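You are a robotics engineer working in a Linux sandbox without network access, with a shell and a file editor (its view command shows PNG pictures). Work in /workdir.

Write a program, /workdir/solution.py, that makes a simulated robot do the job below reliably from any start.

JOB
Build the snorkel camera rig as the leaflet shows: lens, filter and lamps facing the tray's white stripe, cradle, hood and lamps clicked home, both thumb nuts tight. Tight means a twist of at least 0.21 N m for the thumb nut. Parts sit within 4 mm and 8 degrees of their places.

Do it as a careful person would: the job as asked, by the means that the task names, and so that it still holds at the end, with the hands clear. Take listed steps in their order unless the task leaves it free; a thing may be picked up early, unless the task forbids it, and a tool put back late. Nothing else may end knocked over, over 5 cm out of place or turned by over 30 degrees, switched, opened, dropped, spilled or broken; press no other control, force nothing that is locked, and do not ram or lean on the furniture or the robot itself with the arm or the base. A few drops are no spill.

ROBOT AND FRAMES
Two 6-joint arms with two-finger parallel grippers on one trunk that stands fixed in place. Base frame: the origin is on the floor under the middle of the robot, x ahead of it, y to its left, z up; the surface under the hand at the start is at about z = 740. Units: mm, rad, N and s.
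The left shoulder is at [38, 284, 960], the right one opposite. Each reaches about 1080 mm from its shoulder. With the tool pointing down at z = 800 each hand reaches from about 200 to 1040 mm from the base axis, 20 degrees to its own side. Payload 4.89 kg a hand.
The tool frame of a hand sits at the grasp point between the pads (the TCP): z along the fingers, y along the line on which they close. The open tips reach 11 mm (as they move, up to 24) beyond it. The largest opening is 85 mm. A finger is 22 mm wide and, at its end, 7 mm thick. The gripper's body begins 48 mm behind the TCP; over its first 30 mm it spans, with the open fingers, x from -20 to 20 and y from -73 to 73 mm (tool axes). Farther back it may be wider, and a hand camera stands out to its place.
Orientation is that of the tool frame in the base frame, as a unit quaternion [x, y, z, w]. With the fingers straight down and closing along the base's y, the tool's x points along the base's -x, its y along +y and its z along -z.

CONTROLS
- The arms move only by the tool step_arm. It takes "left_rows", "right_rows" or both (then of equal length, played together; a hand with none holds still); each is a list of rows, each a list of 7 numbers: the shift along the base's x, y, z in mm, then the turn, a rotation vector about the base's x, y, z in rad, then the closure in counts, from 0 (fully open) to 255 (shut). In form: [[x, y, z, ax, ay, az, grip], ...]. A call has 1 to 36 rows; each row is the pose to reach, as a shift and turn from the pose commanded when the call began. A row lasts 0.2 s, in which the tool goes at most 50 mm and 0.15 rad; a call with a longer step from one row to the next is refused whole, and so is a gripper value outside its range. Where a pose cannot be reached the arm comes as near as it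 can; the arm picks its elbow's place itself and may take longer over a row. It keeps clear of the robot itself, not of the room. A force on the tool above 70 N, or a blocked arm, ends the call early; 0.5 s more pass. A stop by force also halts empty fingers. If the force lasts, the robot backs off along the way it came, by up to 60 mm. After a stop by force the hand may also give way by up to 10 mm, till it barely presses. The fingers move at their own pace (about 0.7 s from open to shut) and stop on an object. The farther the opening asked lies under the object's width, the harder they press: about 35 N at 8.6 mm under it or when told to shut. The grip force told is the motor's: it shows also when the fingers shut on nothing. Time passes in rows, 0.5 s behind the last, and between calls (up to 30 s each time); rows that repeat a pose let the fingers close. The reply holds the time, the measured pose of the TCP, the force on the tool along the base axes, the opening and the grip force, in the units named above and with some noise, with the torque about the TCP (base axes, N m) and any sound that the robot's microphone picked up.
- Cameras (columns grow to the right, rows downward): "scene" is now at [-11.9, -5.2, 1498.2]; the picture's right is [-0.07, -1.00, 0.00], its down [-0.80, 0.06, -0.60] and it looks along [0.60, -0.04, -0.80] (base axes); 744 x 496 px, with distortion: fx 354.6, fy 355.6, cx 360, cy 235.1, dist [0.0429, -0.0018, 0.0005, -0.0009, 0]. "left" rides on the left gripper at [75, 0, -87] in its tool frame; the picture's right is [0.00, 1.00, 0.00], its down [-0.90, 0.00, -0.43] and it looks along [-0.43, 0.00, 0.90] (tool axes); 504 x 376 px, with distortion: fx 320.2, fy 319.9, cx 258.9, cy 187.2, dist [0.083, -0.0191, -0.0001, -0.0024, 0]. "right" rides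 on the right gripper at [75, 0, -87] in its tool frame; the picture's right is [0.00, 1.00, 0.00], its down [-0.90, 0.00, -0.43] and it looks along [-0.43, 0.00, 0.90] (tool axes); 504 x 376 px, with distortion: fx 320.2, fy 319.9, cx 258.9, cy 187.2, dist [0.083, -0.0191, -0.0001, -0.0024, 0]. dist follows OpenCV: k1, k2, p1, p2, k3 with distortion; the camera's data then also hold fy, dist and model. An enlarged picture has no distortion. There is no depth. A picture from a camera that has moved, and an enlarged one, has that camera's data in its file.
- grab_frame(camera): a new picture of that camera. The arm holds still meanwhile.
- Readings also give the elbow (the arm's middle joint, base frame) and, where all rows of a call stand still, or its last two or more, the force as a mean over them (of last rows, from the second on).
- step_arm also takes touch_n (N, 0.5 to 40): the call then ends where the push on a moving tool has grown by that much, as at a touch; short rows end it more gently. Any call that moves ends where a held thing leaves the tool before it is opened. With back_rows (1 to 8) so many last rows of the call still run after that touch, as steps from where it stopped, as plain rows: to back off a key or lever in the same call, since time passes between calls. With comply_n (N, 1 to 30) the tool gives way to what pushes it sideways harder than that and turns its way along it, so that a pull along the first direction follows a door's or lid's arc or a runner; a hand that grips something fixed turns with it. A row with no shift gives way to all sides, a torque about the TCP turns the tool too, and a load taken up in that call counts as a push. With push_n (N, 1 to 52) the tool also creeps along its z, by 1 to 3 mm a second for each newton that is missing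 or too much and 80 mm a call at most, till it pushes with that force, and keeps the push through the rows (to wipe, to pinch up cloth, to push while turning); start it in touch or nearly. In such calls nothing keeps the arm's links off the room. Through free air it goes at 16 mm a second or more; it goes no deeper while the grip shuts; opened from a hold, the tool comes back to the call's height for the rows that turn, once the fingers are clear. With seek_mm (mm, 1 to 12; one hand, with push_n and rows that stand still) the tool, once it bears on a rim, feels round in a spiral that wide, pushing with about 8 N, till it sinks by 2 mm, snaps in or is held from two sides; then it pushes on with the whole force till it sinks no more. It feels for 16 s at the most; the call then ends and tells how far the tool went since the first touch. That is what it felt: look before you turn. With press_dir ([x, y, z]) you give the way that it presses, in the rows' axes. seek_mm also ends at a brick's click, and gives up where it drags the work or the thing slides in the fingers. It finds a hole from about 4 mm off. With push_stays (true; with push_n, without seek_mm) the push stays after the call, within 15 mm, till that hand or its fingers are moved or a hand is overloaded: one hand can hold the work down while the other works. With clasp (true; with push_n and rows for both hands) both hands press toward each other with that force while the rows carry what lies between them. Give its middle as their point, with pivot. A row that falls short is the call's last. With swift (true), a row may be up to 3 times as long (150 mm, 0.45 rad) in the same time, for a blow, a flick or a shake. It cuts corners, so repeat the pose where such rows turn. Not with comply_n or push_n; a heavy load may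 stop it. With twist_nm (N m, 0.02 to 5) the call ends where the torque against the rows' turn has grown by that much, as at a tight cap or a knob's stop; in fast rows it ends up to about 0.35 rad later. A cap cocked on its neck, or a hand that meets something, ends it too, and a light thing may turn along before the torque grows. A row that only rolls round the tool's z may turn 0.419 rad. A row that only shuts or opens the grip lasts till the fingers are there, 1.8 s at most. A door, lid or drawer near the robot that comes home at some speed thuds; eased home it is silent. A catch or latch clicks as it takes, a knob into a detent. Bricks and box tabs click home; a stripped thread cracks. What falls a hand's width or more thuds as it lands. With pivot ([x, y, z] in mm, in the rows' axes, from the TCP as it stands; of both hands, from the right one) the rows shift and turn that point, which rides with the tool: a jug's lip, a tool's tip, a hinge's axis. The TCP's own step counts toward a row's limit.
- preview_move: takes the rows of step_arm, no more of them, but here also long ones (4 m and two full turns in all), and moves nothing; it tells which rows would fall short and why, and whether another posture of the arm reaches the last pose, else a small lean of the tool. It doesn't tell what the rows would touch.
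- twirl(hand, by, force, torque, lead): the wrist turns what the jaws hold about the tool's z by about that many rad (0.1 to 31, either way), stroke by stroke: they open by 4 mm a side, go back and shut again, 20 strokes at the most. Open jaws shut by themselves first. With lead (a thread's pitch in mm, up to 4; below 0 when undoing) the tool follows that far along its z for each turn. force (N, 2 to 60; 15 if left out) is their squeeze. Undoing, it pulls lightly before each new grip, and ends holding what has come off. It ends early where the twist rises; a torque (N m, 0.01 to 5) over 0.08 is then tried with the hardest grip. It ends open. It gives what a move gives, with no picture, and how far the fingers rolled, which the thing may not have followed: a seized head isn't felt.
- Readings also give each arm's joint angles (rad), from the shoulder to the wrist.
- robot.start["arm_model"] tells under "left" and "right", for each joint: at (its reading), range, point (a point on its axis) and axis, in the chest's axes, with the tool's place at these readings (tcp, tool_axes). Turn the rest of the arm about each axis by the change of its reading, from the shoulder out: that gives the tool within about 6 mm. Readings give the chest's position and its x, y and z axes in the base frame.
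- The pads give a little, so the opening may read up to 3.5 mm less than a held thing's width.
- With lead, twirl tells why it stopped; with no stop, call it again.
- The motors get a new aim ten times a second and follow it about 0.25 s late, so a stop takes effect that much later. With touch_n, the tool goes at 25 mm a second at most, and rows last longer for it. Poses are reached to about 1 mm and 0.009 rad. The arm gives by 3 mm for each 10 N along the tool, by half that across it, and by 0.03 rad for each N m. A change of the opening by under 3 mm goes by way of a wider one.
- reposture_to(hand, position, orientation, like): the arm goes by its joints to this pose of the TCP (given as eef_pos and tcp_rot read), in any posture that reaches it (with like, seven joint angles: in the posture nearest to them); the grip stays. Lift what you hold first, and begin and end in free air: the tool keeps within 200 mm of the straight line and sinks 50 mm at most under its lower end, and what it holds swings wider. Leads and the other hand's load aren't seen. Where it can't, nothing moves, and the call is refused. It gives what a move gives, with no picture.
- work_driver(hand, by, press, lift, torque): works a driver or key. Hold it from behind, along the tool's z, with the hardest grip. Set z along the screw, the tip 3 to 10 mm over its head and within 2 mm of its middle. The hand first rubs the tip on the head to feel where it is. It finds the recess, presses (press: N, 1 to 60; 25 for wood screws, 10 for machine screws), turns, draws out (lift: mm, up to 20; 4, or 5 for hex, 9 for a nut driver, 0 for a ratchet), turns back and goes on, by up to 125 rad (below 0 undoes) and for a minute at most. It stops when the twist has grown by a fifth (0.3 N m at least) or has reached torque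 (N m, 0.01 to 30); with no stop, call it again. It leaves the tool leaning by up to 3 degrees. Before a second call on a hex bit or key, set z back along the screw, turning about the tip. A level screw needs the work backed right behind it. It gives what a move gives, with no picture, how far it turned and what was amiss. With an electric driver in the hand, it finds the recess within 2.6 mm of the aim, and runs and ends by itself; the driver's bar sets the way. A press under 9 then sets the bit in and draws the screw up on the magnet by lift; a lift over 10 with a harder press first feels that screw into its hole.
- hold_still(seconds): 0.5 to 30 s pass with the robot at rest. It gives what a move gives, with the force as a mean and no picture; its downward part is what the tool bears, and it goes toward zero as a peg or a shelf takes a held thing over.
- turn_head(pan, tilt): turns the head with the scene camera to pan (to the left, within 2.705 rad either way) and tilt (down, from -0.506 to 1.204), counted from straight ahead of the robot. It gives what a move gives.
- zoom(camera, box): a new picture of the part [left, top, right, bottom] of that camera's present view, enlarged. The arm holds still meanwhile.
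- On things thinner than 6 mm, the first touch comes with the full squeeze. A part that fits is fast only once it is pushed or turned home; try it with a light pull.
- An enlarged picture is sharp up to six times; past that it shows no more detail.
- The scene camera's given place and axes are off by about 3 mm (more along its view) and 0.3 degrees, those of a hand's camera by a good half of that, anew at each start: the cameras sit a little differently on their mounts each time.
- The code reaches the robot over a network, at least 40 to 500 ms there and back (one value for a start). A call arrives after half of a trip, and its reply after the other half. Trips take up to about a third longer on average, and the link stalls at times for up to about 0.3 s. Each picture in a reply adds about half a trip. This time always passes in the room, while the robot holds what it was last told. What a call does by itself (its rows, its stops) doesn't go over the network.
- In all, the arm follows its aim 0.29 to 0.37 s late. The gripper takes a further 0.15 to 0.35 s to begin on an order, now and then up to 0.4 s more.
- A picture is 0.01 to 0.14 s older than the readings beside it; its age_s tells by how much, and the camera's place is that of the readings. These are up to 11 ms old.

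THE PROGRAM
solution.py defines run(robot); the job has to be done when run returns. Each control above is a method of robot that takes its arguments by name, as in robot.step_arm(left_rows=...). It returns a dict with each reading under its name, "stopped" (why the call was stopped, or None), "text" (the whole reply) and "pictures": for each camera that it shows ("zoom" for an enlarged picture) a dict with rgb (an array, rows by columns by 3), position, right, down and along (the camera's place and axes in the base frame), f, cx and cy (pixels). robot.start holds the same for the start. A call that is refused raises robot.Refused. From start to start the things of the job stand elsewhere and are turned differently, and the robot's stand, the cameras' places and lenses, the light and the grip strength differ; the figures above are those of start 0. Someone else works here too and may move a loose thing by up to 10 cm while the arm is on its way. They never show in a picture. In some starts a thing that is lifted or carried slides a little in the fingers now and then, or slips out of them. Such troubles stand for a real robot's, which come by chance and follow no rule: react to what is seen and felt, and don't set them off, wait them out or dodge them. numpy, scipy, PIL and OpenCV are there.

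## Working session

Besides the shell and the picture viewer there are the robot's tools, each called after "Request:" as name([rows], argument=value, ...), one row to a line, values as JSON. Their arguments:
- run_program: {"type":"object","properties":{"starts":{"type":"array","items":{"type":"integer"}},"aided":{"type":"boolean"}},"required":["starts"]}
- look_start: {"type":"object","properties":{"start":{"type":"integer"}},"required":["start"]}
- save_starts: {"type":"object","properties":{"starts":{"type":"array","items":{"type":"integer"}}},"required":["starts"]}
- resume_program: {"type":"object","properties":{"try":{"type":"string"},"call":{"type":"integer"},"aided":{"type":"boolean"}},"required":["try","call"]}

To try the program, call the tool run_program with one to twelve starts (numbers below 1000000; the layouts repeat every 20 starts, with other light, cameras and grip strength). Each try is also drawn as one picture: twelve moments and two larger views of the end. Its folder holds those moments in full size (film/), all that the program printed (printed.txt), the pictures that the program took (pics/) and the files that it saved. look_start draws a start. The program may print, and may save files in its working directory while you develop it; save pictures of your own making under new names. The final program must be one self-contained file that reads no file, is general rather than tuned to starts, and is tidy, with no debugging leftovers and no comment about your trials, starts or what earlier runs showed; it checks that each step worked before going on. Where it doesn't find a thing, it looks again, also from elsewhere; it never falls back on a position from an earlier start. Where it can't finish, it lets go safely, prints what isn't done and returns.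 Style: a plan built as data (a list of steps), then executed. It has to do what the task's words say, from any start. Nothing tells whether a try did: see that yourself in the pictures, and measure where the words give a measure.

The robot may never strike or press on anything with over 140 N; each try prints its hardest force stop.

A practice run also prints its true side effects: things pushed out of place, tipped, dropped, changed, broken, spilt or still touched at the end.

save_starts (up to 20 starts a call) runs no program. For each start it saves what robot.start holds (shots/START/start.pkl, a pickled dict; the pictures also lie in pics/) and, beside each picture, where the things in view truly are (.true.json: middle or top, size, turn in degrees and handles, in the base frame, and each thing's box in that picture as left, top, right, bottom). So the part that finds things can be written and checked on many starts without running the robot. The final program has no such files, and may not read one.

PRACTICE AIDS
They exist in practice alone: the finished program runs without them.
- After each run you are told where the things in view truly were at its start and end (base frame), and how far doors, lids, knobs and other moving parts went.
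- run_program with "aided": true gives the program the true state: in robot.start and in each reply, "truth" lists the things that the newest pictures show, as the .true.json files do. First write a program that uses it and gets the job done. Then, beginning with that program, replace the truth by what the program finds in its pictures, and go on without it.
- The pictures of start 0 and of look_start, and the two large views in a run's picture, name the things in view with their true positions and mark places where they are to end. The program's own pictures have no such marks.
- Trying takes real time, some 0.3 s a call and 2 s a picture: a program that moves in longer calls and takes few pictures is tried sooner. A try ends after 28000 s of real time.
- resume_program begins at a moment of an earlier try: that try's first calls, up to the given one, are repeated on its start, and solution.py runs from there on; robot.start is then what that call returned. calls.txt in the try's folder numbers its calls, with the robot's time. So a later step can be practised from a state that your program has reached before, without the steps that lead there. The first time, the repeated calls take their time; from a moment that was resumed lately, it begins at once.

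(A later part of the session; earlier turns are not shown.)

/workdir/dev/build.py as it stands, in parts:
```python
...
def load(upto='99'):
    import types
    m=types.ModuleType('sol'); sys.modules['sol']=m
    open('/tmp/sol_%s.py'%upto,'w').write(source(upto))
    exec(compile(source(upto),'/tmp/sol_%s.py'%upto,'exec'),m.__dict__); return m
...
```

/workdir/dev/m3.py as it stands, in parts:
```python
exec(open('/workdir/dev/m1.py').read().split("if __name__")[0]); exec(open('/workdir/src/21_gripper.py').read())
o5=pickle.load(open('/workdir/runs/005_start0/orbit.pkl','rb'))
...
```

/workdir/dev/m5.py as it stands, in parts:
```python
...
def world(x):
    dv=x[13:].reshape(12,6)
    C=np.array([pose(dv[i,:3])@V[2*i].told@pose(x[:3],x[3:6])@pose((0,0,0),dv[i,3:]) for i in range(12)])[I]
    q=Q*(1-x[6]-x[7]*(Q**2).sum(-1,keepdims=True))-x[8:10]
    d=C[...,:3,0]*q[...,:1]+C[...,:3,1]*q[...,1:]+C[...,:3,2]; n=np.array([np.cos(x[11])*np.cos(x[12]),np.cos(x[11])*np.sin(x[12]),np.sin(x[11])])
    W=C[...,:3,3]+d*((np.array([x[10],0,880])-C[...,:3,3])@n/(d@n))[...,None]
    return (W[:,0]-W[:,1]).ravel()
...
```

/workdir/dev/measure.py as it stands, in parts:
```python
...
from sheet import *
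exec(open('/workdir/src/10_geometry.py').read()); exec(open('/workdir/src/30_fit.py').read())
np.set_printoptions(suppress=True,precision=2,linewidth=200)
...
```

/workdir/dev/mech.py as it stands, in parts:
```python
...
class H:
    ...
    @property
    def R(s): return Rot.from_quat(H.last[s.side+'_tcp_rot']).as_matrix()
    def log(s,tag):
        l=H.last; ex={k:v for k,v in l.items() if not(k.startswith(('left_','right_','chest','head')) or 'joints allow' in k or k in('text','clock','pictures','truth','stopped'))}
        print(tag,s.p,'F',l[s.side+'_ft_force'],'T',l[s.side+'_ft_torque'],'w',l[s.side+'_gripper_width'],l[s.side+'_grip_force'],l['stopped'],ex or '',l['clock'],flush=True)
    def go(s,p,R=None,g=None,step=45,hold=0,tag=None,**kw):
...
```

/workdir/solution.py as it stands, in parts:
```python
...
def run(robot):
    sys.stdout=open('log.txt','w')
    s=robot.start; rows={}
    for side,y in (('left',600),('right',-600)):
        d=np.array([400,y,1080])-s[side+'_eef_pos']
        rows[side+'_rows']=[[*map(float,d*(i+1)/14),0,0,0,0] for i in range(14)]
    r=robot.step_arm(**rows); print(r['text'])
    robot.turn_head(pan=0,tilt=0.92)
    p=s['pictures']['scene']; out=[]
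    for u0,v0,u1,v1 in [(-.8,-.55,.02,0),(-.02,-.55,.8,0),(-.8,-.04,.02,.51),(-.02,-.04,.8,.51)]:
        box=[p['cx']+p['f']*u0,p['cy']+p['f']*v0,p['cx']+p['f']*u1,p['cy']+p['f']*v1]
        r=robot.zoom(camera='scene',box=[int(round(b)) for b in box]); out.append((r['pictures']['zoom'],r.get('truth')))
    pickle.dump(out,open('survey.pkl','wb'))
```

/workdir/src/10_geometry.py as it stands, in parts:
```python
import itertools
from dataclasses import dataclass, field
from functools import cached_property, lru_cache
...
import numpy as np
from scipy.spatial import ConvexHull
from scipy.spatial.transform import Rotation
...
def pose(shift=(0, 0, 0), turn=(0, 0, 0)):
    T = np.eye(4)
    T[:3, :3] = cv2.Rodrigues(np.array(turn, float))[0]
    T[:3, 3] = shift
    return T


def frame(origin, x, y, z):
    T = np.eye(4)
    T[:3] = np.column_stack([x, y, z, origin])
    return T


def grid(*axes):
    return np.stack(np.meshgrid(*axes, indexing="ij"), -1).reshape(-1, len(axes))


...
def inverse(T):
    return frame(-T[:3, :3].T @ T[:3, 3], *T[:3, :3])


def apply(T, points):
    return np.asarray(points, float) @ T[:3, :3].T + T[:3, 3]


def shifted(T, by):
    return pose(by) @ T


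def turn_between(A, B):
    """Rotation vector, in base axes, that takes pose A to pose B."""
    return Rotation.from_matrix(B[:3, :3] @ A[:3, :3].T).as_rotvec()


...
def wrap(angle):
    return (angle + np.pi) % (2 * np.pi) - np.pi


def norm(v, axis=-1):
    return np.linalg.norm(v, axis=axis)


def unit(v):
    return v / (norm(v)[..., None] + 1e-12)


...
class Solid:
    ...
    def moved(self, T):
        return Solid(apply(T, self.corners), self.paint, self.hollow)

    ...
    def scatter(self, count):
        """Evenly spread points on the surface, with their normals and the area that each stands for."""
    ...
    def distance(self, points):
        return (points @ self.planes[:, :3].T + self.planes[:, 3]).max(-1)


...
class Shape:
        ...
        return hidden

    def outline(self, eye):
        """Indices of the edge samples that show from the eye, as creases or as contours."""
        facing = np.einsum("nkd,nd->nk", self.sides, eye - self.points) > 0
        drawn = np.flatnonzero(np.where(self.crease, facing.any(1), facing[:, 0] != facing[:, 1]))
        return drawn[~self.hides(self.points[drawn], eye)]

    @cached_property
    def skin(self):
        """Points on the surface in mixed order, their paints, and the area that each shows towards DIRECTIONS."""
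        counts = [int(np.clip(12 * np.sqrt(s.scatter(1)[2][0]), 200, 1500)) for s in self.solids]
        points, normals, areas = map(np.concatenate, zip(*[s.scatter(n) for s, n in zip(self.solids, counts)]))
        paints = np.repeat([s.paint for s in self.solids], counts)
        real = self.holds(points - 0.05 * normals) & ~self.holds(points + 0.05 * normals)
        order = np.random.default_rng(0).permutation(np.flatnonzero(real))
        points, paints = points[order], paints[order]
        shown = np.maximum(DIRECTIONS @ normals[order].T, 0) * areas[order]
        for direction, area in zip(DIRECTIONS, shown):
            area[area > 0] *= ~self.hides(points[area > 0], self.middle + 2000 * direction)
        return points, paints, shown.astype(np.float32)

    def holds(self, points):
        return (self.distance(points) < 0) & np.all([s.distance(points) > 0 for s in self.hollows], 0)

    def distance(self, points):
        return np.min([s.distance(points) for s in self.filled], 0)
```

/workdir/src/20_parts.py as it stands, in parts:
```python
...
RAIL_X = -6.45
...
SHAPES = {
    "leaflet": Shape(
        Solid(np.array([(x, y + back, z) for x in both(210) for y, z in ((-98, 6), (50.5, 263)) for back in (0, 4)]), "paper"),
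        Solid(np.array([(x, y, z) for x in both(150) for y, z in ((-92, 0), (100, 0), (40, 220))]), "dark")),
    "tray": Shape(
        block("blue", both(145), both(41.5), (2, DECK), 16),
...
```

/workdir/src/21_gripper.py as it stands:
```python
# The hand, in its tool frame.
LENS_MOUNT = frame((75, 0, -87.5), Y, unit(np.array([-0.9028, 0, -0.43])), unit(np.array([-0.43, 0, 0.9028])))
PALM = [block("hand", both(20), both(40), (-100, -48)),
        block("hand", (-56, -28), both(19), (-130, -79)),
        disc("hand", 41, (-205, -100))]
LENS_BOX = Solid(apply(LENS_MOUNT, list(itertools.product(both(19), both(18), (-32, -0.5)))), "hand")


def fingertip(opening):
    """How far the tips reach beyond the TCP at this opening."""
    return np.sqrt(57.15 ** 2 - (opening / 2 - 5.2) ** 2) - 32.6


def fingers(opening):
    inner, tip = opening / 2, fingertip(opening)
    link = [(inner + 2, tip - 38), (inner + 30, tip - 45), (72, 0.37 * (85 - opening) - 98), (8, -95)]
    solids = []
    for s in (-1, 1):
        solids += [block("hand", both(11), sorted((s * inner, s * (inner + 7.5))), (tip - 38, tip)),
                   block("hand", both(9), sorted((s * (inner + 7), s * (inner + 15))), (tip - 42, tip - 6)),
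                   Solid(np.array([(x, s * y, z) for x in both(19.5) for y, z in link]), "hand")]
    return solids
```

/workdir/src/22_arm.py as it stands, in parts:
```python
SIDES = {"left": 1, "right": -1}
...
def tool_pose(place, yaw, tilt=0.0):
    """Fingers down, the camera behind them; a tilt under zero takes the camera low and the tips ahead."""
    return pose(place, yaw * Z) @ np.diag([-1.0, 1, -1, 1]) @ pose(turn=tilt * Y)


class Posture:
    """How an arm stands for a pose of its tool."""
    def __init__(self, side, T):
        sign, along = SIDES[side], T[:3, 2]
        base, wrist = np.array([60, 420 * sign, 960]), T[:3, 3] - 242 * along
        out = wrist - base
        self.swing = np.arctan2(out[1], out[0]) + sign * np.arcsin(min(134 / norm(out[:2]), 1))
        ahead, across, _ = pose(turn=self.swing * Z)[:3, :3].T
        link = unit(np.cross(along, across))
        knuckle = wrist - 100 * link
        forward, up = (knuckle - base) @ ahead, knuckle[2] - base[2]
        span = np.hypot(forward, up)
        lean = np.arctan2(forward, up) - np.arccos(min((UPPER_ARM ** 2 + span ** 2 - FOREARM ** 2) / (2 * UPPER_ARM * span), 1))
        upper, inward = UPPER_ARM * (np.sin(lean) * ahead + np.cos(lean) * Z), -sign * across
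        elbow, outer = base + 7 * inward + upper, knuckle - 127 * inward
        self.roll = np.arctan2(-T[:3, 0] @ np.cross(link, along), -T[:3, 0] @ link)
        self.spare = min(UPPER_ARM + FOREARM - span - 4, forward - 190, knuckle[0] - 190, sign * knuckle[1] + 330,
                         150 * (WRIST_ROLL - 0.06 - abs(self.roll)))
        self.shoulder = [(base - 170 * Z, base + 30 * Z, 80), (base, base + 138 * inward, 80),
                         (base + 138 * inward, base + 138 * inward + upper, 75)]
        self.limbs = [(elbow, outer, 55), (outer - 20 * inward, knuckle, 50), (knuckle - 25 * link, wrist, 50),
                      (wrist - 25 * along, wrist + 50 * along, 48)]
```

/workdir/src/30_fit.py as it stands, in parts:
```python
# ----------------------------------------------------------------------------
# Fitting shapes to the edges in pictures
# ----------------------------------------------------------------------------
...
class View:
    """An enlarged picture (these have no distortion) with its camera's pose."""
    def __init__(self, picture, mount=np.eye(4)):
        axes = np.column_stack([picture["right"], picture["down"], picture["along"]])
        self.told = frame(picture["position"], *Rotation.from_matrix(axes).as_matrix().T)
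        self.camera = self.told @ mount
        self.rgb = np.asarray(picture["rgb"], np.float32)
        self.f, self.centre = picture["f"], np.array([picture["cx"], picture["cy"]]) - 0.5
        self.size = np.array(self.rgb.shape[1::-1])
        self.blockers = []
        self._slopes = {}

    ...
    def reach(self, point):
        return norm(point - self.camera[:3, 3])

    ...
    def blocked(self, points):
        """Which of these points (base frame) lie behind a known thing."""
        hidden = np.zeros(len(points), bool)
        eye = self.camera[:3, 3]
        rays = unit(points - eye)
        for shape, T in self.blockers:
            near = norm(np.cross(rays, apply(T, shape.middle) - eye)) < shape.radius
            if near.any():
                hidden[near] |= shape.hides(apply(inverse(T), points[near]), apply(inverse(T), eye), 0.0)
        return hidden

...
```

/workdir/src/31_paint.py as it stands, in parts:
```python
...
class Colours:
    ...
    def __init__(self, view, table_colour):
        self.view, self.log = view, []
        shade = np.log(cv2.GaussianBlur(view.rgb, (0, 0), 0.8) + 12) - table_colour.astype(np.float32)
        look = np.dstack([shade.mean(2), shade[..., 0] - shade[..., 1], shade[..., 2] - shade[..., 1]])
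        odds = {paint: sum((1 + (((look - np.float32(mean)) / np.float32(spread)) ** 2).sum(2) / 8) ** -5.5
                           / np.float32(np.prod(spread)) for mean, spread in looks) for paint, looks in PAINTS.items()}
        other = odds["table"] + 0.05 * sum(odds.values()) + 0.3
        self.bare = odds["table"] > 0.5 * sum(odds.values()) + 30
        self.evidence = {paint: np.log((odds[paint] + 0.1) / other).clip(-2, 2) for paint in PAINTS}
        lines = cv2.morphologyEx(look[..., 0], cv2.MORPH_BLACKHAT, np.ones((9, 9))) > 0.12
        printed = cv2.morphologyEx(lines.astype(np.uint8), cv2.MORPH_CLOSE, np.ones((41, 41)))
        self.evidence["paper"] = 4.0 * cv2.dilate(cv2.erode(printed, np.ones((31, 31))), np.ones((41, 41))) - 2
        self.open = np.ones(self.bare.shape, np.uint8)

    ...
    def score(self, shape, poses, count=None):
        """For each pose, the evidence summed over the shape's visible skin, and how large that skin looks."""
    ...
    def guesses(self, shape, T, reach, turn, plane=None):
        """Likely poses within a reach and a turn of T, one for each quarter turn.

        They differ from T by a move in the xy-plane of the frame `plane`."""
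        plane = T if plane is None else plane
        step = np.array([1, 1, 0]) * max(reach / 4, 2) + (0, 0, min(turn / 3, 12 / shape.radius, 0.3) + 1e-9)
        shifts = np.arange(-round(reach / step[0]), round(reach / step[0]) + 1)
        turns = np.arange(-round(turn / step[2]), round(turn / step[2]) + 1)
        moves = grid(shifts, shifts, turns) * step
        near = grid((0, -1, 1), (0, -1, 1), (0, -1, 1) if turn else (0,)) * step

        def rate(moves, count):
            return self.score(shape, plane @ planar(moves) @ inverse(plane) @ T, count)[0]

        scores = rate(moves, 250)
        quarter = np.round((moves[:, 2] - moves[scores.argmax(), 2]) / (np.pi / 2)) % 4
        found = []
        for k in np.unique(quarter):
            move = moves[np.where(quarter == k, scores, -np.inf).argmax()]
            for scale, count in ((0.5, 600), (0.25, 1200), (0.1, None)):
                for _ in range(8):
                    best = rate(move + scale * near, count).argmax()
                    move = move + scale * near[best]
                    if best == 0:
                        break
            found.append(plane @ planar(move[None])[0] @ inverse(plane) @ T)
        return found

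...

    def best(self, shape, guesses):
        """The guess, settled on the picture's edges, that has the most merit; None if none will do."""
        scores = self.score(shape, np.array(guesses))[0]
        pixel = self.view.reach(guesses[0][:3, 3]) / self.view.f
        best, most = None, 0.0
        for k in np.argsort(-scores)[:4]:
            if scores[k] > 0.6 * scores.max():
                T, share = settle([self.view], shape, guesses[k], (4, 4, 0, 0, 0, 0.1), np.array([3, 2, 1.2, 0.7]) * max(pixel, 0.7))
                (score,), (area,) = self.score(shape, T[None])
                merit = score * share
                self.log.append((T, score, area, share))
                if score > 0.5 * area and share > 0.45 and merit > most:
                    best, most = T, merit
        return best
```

```bash
cd /workdir
python - <<'E'
p='src/10_geometry.py'; s=open(p).read()
s=s.replace('''    def holds(self, points):''','''    @cached_property
    def cloud(self):
        """Points some 4 mm apart on the surface."""
        points = np.vstack([self.points, self.skin[0]])
        return points[np.unique((points / 4).round(), axis=0, return_index=True)[1]]

    def holds(self, points):''')
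s=s.replace('''        counts = [int(np.clip(12 * np.sqrt(s.scatter(1)[2][0]), 200, 1500)) for s in self.solids]
''','''        counts = np.array([np.clip(12 * np.sqrt(s.scatter(1)[2][0]), 200, 1500) for s in self.solids])
        counts = (counts * min(1, 6000 / counts.sum())).astype(int)
''')
s=s.replace('''def norm(v''','''def lean(T):
    return np.arccos(np.clip(T[2, 2], -1, 1))


def norm(v''')
open(p,'w').write(s)
p='src/22_arm.py'; s=open(p).read()
s=s.replace('lean = np.arctan2','stoop = np.arctan2').replace('np.sin(lean) * ahead + np.cos(lean)','np.sin(stoop) * ahead + np.cos(stoop)')
open(p,'w').write(s)
p='src/21_gripper.py'; s=open(p).read()
s=s.replace('''def fingers(opening):
''','''@lru_cache(None)
def hand_shape(opening):
''').replace('''    solids = []
''','''    solids = PALM + [LENS_BOX]
''').replace("    return solids\n","    return Shape(*solids)\n")
open(p,'w').write(s)
p='src/20_parts.py'; s=open(p).read()
s=s.rstrip('\n')+'''
# The turns about z that leave a part as it was.
ALL_ROUND = np.radians(np.arange(0, 360, 15))
SAME = {"weight": ALL_ROUND, "grip": ALL_ROUND, "float": ALL_ROUND, "nut": ALL_ROUND, "bar": (0, np.pi)}
'''
open(p,'w').write(s)
p='src/31_paint.py'; s=open(p).read()
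a=s.index('        scores = rate(moves, 250)'); b=s.index('            for scale, count in')
s=s[:a]+'''        scores, found = rate(moves, 200), []
        while len(found) < (6 if turn > 1 else 2) and scores.max() > 0:
            move = moves[scores.argmax()]
            scores[(norm(moves[:, :2] - move[:2]) < 2.5 * step[0]) & (abs(wrap(moves[:, 2] - move[2])) < 0.8)] = 0
'''+s[b:]
s=s.replace("Likely poses within a reach and a turn of T, one for each quarter turn.\n\n        They differ from T by a move in the xy-plane of the frame `plane`.","Likely poses within a reach and a turn of T, which is moved in its own xy-plane or in the given one.")
s=s.replace("max(reach / 4, 2) + (0, 0, min(turn / 3, 12 / shape.radius, 0.3)","np.clip(reach / 4, 2, 14) + (0, 0, min(turn / 3, 16 / shape.radius, 0.3)")
a=s.index('    def best(')
s=s[:a]+'''    def judge(self, shape, guesses, sigma=(4, 4, 0, 0, 0, 0.1)):
        """Settles the better guesses on the picture's edges; gives those that will do as (merit, pose)."""
        if not guesses:
            return []
        scores = self.score(shape, np.array(guesses))[0]
        spreads = np.array([3, 2, 1.2, 0.7]) * max(self.view.reach(guesses[0][:3, 3]) / self.view.f, 0.6)
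        good = []
        for k in np.argsort(-scores)[:4]:
            if scores[k] >= scores.max() - 0.3 * abs(scores.max()):
                T, share = settle([self.view], shape, guesses[k], sigma, spreads)
                (score,), (area,) = self.score(shape, T[None])
                if share > 0.42 and score / (area + 1e-9) + 3 * share > 2:
                    good.append(((score + area) * share, T))
        return good


def best(judged):
    return max(judged, key=lambda entry: entry[0])[1] if judged else None
'''
s=s.replace("self.view, self.log = view, []","self.view = view")
open(p,'w').write(s)
E
cat > src/40_world.py <<'E'
# ----------------------------------------------------------------------------
# What is known of the table, and the room that it leaves to the arms
# ----------------------------------------------------------------------------

CLEAR = 15.0    # least gap to any thing on the way
CRUISE = 85.0   # least height over the table on the way


class Trouble(Exception):
    """Something did not go as it should."""


@dataclass(eq=False)
class Thing:
    kind: str
    local: np.ndarray = None    # its pose in its carrier's frame; None while it is not found
    carrier: object = None      # the stand, the tray or a hand; None for the table
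    doubt: float = 6.0          # how much extra room it is given

    @property
    def shape(self):
        return SHAPES[self.kind]

    @property
    def place(self):
        if self.carrier is None:
            return self.local
        return None if self.carrier.place is None else self.carrier.place @ self.local

    def put(self, place, carrier=None):
        self.carrier, self.local = carrier, place if carrier is None else inverse(carrier.place) @ place


class World:
    def __init__(self):
        self.level, self.outline = 740.0, None
        self.leaflet, self.tray, stand = Thing("leaflet", doubt=12), Thing("tray"), Thing("stand", doubt=0)
        loose = ["hood", "cradle", "camera"] + [kind for kind in ("lamp", "float", "grip", "weight", "nut") for _ in range(2)]
        self.things = [self.leaflet, self.tray, Thing("bar"), stand, *map(Thing, loose),
                       Thing("filter", pose((0, -23, 6)), stand, 0), Thing("insert", pose((0, 15.8, 6)), stand, 0)]

    def known(self, *but):
        return [thing for thing in self.things if thing.place is not None and thing not in but]

    def carried_by(self, carrier):
        return [thing for thing in self.things if thing.carrier is carrier]

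    def loose(self, kind):
        return [thing for thing in self.things if thing.kind == kind and thing.carrier is not self.tray]

    def whole(self, thing):
        """The shape of a thing with all that it carries."""
        extra = [solid.moved(part.local) for part in self.carried_by(thing) for solid in part.shape.solids]
        return Shape(*thing.shape.solids, *extra) if extra else thing.shape

    def inland(self, points):
        """How far inside the table's edge these points lie."""
        return -(points[:, :2] @ self.outline[:, :2].T + self.outline[:, 2]).max(1)

    def free_spots(self, part, count):
        """Places where a part can be set down, those in easy reach of both hands first."""
        spots = grid(np.arange(380, 800, 30.0), np.arange(-390, 391, 30.0), [self.level])
        taken = np.vstack([apply(thing.place, thing.shape.cloud)[:, :2] for thing in self.known(part)])
        free = np.minimum(cKDTree(taken).query(spots[:, :2])[0], self.inland(spots)) - part.shape.radius
        cost = np.where(free > 25, norm(spots[:, :2] - (540, 0)) - 3 * free.clip(0, 80), np.inf)
        chosen = []
        while len(chosen) < count and cost.min() < np.inf:
            chosen.append(spots[cost.argmin()])
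            cost[norm(spots - chosen[-1]) < 70] = np.inf
        return chosen


def glide(side, A, B, step=45.0, turn=0.14):
    """Poses from A (left out) to B along a straight line, turning the way that the wrist allows."""
    first, last = Posture(side, A), Posture(side, B)
    roughly = last.roll + last.swing - first.roll - first.swing
    spin = roughly + wrap(np.arctan2(*B[1::-1, 1]) - np.arctan2(*A[1::-1, 1]) - roughly)
    rest = turn_between(A, pose(turn=-spin * Z) @ B)
    count = int(max(norm(B[:3, 3] - A[:3, 3]) / step, np.hypot(abs(spin) + abs(rest[2]), norm(rest[:2])) / turn)) + 1
    poses = []
    for share in np.arange(1, count + 1) / count:
        T = pose(turn=share * spin * Z) @ pose(turn=share * rest) @ A
        T[:3, 3] = A[:3, 3] + share * (B[:3, 3] - A[:3, 3])
        poses.append(T)
    return poses


class Space:
    """Tells where one hand can be, with the thing that it holds, if any, as (shape, pose in the tool frame)."""

    def __init__(self, side, world, *but):
        self.side, self.level = side, world.level
        things = world.known(*but)
        self.points = np.vstack([np.zeros((0, 3))] + [apply(thing.place, thing.shape.cloud) for thing in things])
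        self.doubt = np.repeat([thing.doubt for thing in things], [len(thing.shape.cloud) for thing in things])

    def gap(self, shape, T):
        local = apply(inverse(T), self.points)
        near = ((local > shape.low - 45) & (local < shape.high + 45)).all(1)
        return (shape.distance(local[near]) - self.doubt[near]).min(initial=30)

    def room(self, T, opening, load=None):
        """The least gap between the hand and the things, up to 30 mm; under zero if the arm can't be there."""
        posture = Posture(self.side, T)
        if posture.spare < 0:
            return posture.spare
        gaps = [self.gap(hand_shape(round(opening)), T), apply(T, LENS_BOX.corners)[:, 2].min() - self.level - 5]
        if load:
            gaps.append(self.gap(load[0], T @ load[1]))
        for a, b, radius in posture.limbs:
            near = self.points[:, 2] > min(a[2], b[2]) - radius - 45
            out = self.points[near] - a
            out -= (out @ (b - a) / norm(b - a) ** 2).clip(0, 1)[:, None] * (b - a)
            gaps.append((norm(out) - self.doubt[near] - radius).min(initial=min(a[2], b[2]) - radius - self.level - 10))
        return min(gaps)

    def height(self, T, opening, load=None):
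        corners = [apply(T, hand_shape(round(opening)).corners)] + ([apply(T @ load[1], load[0].corners)] if load else [])
        return np.vstack(corners)[:, 2].min() - self.level

    def hover(self, T, rise, opening, load=None):
        """The lowest pose, at least that far over T, from which the hand may travel; None if there is none."""
        rise = max(rise, CRUISE - self.height(T, opening, load))
        for above in (shifted(T, (rise + more) * Z) for more in range(0, 121, 20)):
            room = self.room(above, opening, load)
            if room >= CLEAR or room < 0:
                return above if room > 0 else None
        return None

    def effort(self, T, rise, opening, load=None):
        """How awkward it is to come straight down to T and to work there; infinite if it can't be done."""
        room = self.room(T, opening)
        above = self.hover(T, rise, opening, load) if room > 0.3 else None
        if above is None:
            return np.inf
        room = min(room, *[self.room(T + share * (above - T), opening) for share in (0.15, 0.35, 0.65)])
        spare = min(Posture(self.side, T).spare, Posture(self.side, above).spare)
        return 8 / (min(room, 25) + 3) + 25 / (spare + 10) + 0.1 * abs(Posture(self.side, T).roll) if room > 0.3 else np.inf

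    def route(self, start, goal, opening, load=None):
        """The corners of a free way from start to goal."""
        ends = (start, goal)
        gap = max(min(CLEAR, *[self.room(T, opening, load) for T in ends]) - 3, 0)
        height = min(CRUISE, *[self.height(T, opening, load) for T in ends]) - 3

        def free(A, B):
            return all(self.room(T, opening, load) >= gap and self.height(T, opening, load) >= height
                       for T in glide(self.side, A, B, 25, 0.12))

        def raised(T, top, inward):
            towards = unit(np.array([60 - T[0, 3], 420 * SIDES[self.side] - T[1, 3], 0]))
            return shifted(T, max(top - T[2, 3], 0) * Z + inward * towards)

        if free(start, goal):
            return [goal]
        for inward, top in itertools.product((0, 50, 130, -80), self.level + np.array([200, 250, 300, 370])):
            A, B = (raised(T, top, inward) for T in ends)
            middle = (A[:3, 3] + B[:3, 3]) / 2
            detours = [[]] + [[frame(middle, *T[:3, :3].T) for T in ends]]
            for corners in ([A, *detour, B, goal] for detour in detours):
                if all(map(free, [start] + corners, corners)):
                    return [T for before, T in zip([start] + corners, corners) if not np.allclose(before, T)]
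        raise Trouble(f"the {self.side} hand has no free way")

    def vantage(self, target, distance, yaw, tilt, opening, load=None):
        """A pose from which the hand's camera faces the target, about as asked; None if there is none."""
        changes = grid(np.radians(np.arange(-180, 180, 20)), (0, -0.25, -0.5), (0, 40, 90, 160))
        for turn, dip, farther in changes[np.argsort(abs(changes) @ (1, 1.5, 0.005), kind="stable")]:
            T = tool_pose(target, yaw + turn, max(tilt + dip, -0.7))
            T = shifted(T, target - apply(T @ LENS_MOUNT, (distance + farther) * Z))
            if (Posture(self.side, T).spare > 15 and self.height(T, opening, load) >= CRUISE
                    and self.room(T, opening, load) >= 25):
                return T
        return None
E
cat > src/41_grasps.py <<'E'
# ----------------------------------------------------------------------------
# Grasps
# ----------------------------------------------------------------------------

@dataclass(frozen=True, eq=False)
class Grasp:
    tool: np.ndarray    # the tool's pose in the part's frame
    width: float
    play: float         # gap between each open finger and the part
    cost: float
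    seats: bool         # whether the part can be seated from this grasp

    @property
    def opening(self):
        return self.width + 2 * self.play

    @property
    def parting(self):
        """The opening at which the part is let go."""
        return self.width + 2 * min(self.play, 4)


def pinch(width, floor, yaws, tilts, at=(0, 0), play=8, cost=0.0, seats=True):
    """Grasps with the pads' lowest corner at the height `floor`; yaws and tilts in degrees, the best tilt first."""
    grasps = []
    for yaw, tilt in itertools.product(np.radians(yaws), np.radians(tilts)):
        side = 1 if tilt <= 0 else -1
        T = tool_pose((0, 0, 0), yaw, tilt)
        corner = (*at, floor) - pose(turn=yaw * Z)[:3, 0] * side * 11 * np.cos(tilt) * (1 - abs(tilt) / (np.pi / 4))
        T = shifted(T, corner - apply(T, (11 * side, 0, fingertip(width))))
        grasps.append(Grasp(T, width, play, cost + 2.5 * abs(tilt - np.radians(tilts[0])), seats))
    return grasps


ACROSS_X, ACROSS_Y, TILTS = (90, -90), (0, 180), (0, 15, -15, 30, -30)
GRASPS = {
    "cradle": pinch(39.6, 11.5, ACROSS_Y, TILTS),
    "camera": pinch(58.4, 20, ACROSS_X, TILTS) + pinch(30.1, 20, ACROSS_Y, TILTS, (0, 0.55), cost=1, seats=False),
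    "insert": pinch(31.2, 24, ACROSS_Y, TILTS, (3, 0), play=3),
    "hood": pinch(47.4, 28, ACROSS_Y, (0, 10, -10), (RAIL_X, 0))
    + pinch(54.8, 20, ACROSS_Y, (-30, -20), (RAIL_X, -3.6), cost=1, seats=False),
    "filter": pinch(3, 46.5, ACROSS_Y, TILTS, play=4),
    "weight": pinch(42, 1.5, (0,), (-39,)) + pinch(42, 1.5, (0,), (0, -20), seats=False),
    "grip": pinch(29, 46, (0,), (-39,)) + pinch(29, 46, (0,), (0, -20), seats=False),
    "bar": pinch(28, 1.5, (180,), (0, 12, -12), (42, 0)) + pinch(28, 1.5, (0,), (0, -20, -35), cost=1, seats=False),
    "float": pinch(52, 8, (0,), (0, -20, -39)),
    "nut": pinch(30, 1.5, (0,), (0,)) + pinch(30, 1.5, (0,), (-20, -39), cost=1, seats=False),
    "lamp": pinch(35.6, 24, ACROSS_X, TILTS) + pinch(46, 20, ACROSS_Y, TILTS, (0, -2), cost=1, seats=False),
}


def handiest(space, kind, place, grasp, rise, opening, held=None):
    """Of the part's poses that are as good as `place`: the one best worked at with this grasp, and its effort."""
    held = inverse(grasp.tool) if held is None else held
    places = [place @ pose(turn=turn * Z) for turn in SAME.get(kind, (0,))]
    efforts = [space.effort(T @ inverse(held), rise, opening, (SHAPES[kind], held)) for T in places]
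    return min(efforts), places[np.argmin(efforts)]
E
cat > src/50_hand.py <<'E'
# ----------------------------------------------------------------------------
# The hands
# ----------------------------------------------------------------------------

class Link:
    """The robot, with its newest readings."""

    def __init__(self, robot):
        self.robot, self.readings, self.heard = robot, dict(robot.start), ""

    def call(self, control, **arguments):
        try:
            reply = getattr(self.robot, control)(**arguments)
        except self.robot.Refused as refusal:
            raise Trouble(f"{control} was refused: {refusal}") from refusal
        self.readings.update(reply)
        self.heard += " " + str(reply.get("heard", ""))
        return reply

    def zoom(self, camera, low, high):
        """An enlarged picture of what the camera sees between these slopes (right and down over along)."""
        lens = self.robot.start["pictures"][camera]
        box = (np.array([low, high]) * lens["f"] + (lens["cx"], lens["cy"])).clip(0, lens["rgb"].shape[1::-1])
        return self.call("zoom", camera=camera, box=[round(edge) for edge in box.flat])["pictures"]["zoom"]


class Hand:
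    def __init__(self, link, world, side):
        self.link, self.world, self.side = link, world, side
        self.opening = 85.0         # as last asked
        self.grasp = None
        self.mount = np.eye(4)      # the camera's true pose in the frame of its told one
        self.bias = np.zeros(3)     # of the TCP's reading, against the camera's told place

    @property
    def place(self):
        readings = self.link.readings
        return pose(readings[self.side + "_eef_pos"] + self.bias, Rotation.from_quat(readings[self.side + "_tcp_rot"]).as_rotvec())

    @property
    def width(self):
        return self.link.readings[self.side + "_gripper_width"]

    @property
    def held(self):
        return next(iter(self.world.carried_by(self)), None)

    @property
    def bulk(self):
        """The opening and the load, as a Space takes them."""
        return (self.width, (self.held.shape, self.held.local)) if self.held else (max(self.width, self.opening), None)

    @property
    def space(self):
        return Space(self.side, self.world, self.held)

    def follow(self, poses, **options):
        """Takes the tool through these poses; tells whether something stopped it."""
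        closure = int(np.clip(round(255 * (1 - self.opening / 85)), 0, 255))
        while poses:
            here = self.place
            count = 36 if all(norm(turn_between(here, T)) < 2.8 for T in poses[:36]) else 18
            rows = [[*map(float, T[:3, 3] - here[:3, 3]), *map(float, turn_between(here, T)), closure] for T in poses[:count]]
            stopped = self.link.call("step_arm", **{self.side + "_rows": rows}, **options)["stopped"]
            self.check_hold()
            if stopped:
                return True
            poses = poses[count:]
        return False

    def check_hold(self):
        part = self.held
        if part and self.width < max(self.grasp.width - 8, 0.4 * self.grasp.width):
            part.put(None)
            raise Trouble(f"the {part.kind} is no longer in the {self.side} hand")

    def move(self, goal, step=45.0, rest=0, **options):
        return self.follow(glide(self.side, self.place, goal, step) + [goal] * rest, **options)

    def go(self, goal, step=45.0):
        """A straight move through free air."""
        if self.move(goal, step, rest=1) or norm(self.place[:3, 3] - goal[:3, 3]) > 6 or norm(turn_between(self.place, goal)) > 0.05:
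            raise Trouble(f"the {self.side} hand did not get to its goal")

    def travel(self, goal):
        for corner in self.space.route(self.place, goal, *self.bulk):
            self.go(corner)

    def settle(self, goal, points, tolerance):
        """Repeats a small move until these points (tool frame) lie that near to where the goal puts them."""
        for _ in range(7):
            off = apply(self.place, points) - apply(goal, points)
            if norm(off[:, :2]).max() < tolerance and abs(off[:, 2].mean()) < 1.2:
                return
            self.follow([goal])

    def grip(self, opening):
        self.opening = opening
        self.follow([self.place])

    def press(self, force, **options):
        """Pushes straight down; with seek_mm it feels round for the way in."""
        self.follow([self.place] * (3 if options else 10), push_n=force, press_dir=[0, 0, -1], **options)

    def rise(self, by=0.0):
        """Straight up, to where the hand may travel."""
        above = self.space.hover(self.place, by, *self.bulk)
        self.go(shifted(self.place, by * Z) if above is None else above, 25)

    def park(self):
        goal = tool_pose((400, 600 * SIDES[self.side], 1080), 0)
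        if not np.allclose(self.place, goal, atol=np.array([0.1, 0.1, 0.1, 20])):
            self.travel(goal)

    def look(self, points=None):
        """A view from the hand's camera: all of it, or the part round these points."""
        low, high = np.array([-1.0, -1.0]), np.array([1.0, 1.0])
        if points is not None:
            local = apply(inverse(self.place @ LENS_MOUNT), points)
            slopes = (local[:, :2] / local[:, 2:].clip(1)).clip((-0.75, -0.57), (0.75, 0.57))
            half = max(*(np.ptp(slopes, axis=0) / 2 + 0.08) / (4, 3), 0.07) * np.array([4, 3])
            low, high = (slopes.min(0) + slopes.max(0)) / 2 + [-half, half]
        view = View(self.link.zoom(self.side, low, high), self.mount)
        self.bias = self.bias + (view.told @ inverse(LENS_MOUNT))[:3, 3] - self.place[:3, 3]
        view.fixtures = [(hand_shape(round(self.width)), self.place)]
        return view
E
sed -i 's/^from scipy.spatial import ConvexHull/from scipy.spatial import ConvexHull, cKDTree/; s/^from dataclasses import dataclass, field/from dataclasses import dataclass/' src/10_geometry.py
sed -i 's/^        self.blockers = \[\]/        self.fixtures, self.blockers = [], []   # the robot and the things that may hide a shape, as (shape, pose)/; s/for shape, T in self.blockers:/for shape, T in self.fixtures + self.blockers:/' src/30_fit.py
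grep -n "Refused" -r runs/00*/solution.py | head -3; sed -n 1,80p runs/009_start0/log.txt | cut -c1-200 | grep -v servo | head -50
```

```text
z 142.6 [563.  127.1 908.7] F [0.1, 2.4, -0.4] T [0.04, 0.02, 0.01] w 39.9 34.6 None  267.8
z 140.8 [562.8 127.3 906.9] F [-0.1, 4.1, -0.8] T [0.03, 0.01, 0.04] w 39.9 35.0 None  269.2
z 139.1 [562.8 127.2 905.2] F [0.1, 3.5, -0.7] T [0.06, -0.01, 0.02] w 39.9 34.5 None  270.6
z 136.4 [563.  127.2 902.5] F [0.2, 1.0, -1.6] T [-0.02, -0.01, 0.01] w 39.9 34.5 None  272.1
z 136.2 [563.  127.1 902.3] F [0.0, 2.4, 1.2] T [0.09, 0.0, 0.01] w 39.9 35.4 None  273.5
z 136.2 [563.  127.1 902.3] F [0.0, 2.8, 4.9] T [0.07, 0.01, 0.01] w 39.9 34.9 None  275.0
z 136.2 [562.9 127.1 902.3] F [-0.1, 1.5, 9.1] T [0.03, -0.05, 0.01] w 39.9 34.8 None  276.4
z 136.1 [562.8 127.  902.2] F [0.3, 1.6, 12.8] T [0.06, -0.07, -0.02] w 39.9 34.5 None  277.9
z 135.9 [562.8 127.  902. ] F [0.3, 1.0, 16.1] T [0.1, -0.05, -0.03] w 39.9 34.3 None  279.3
```

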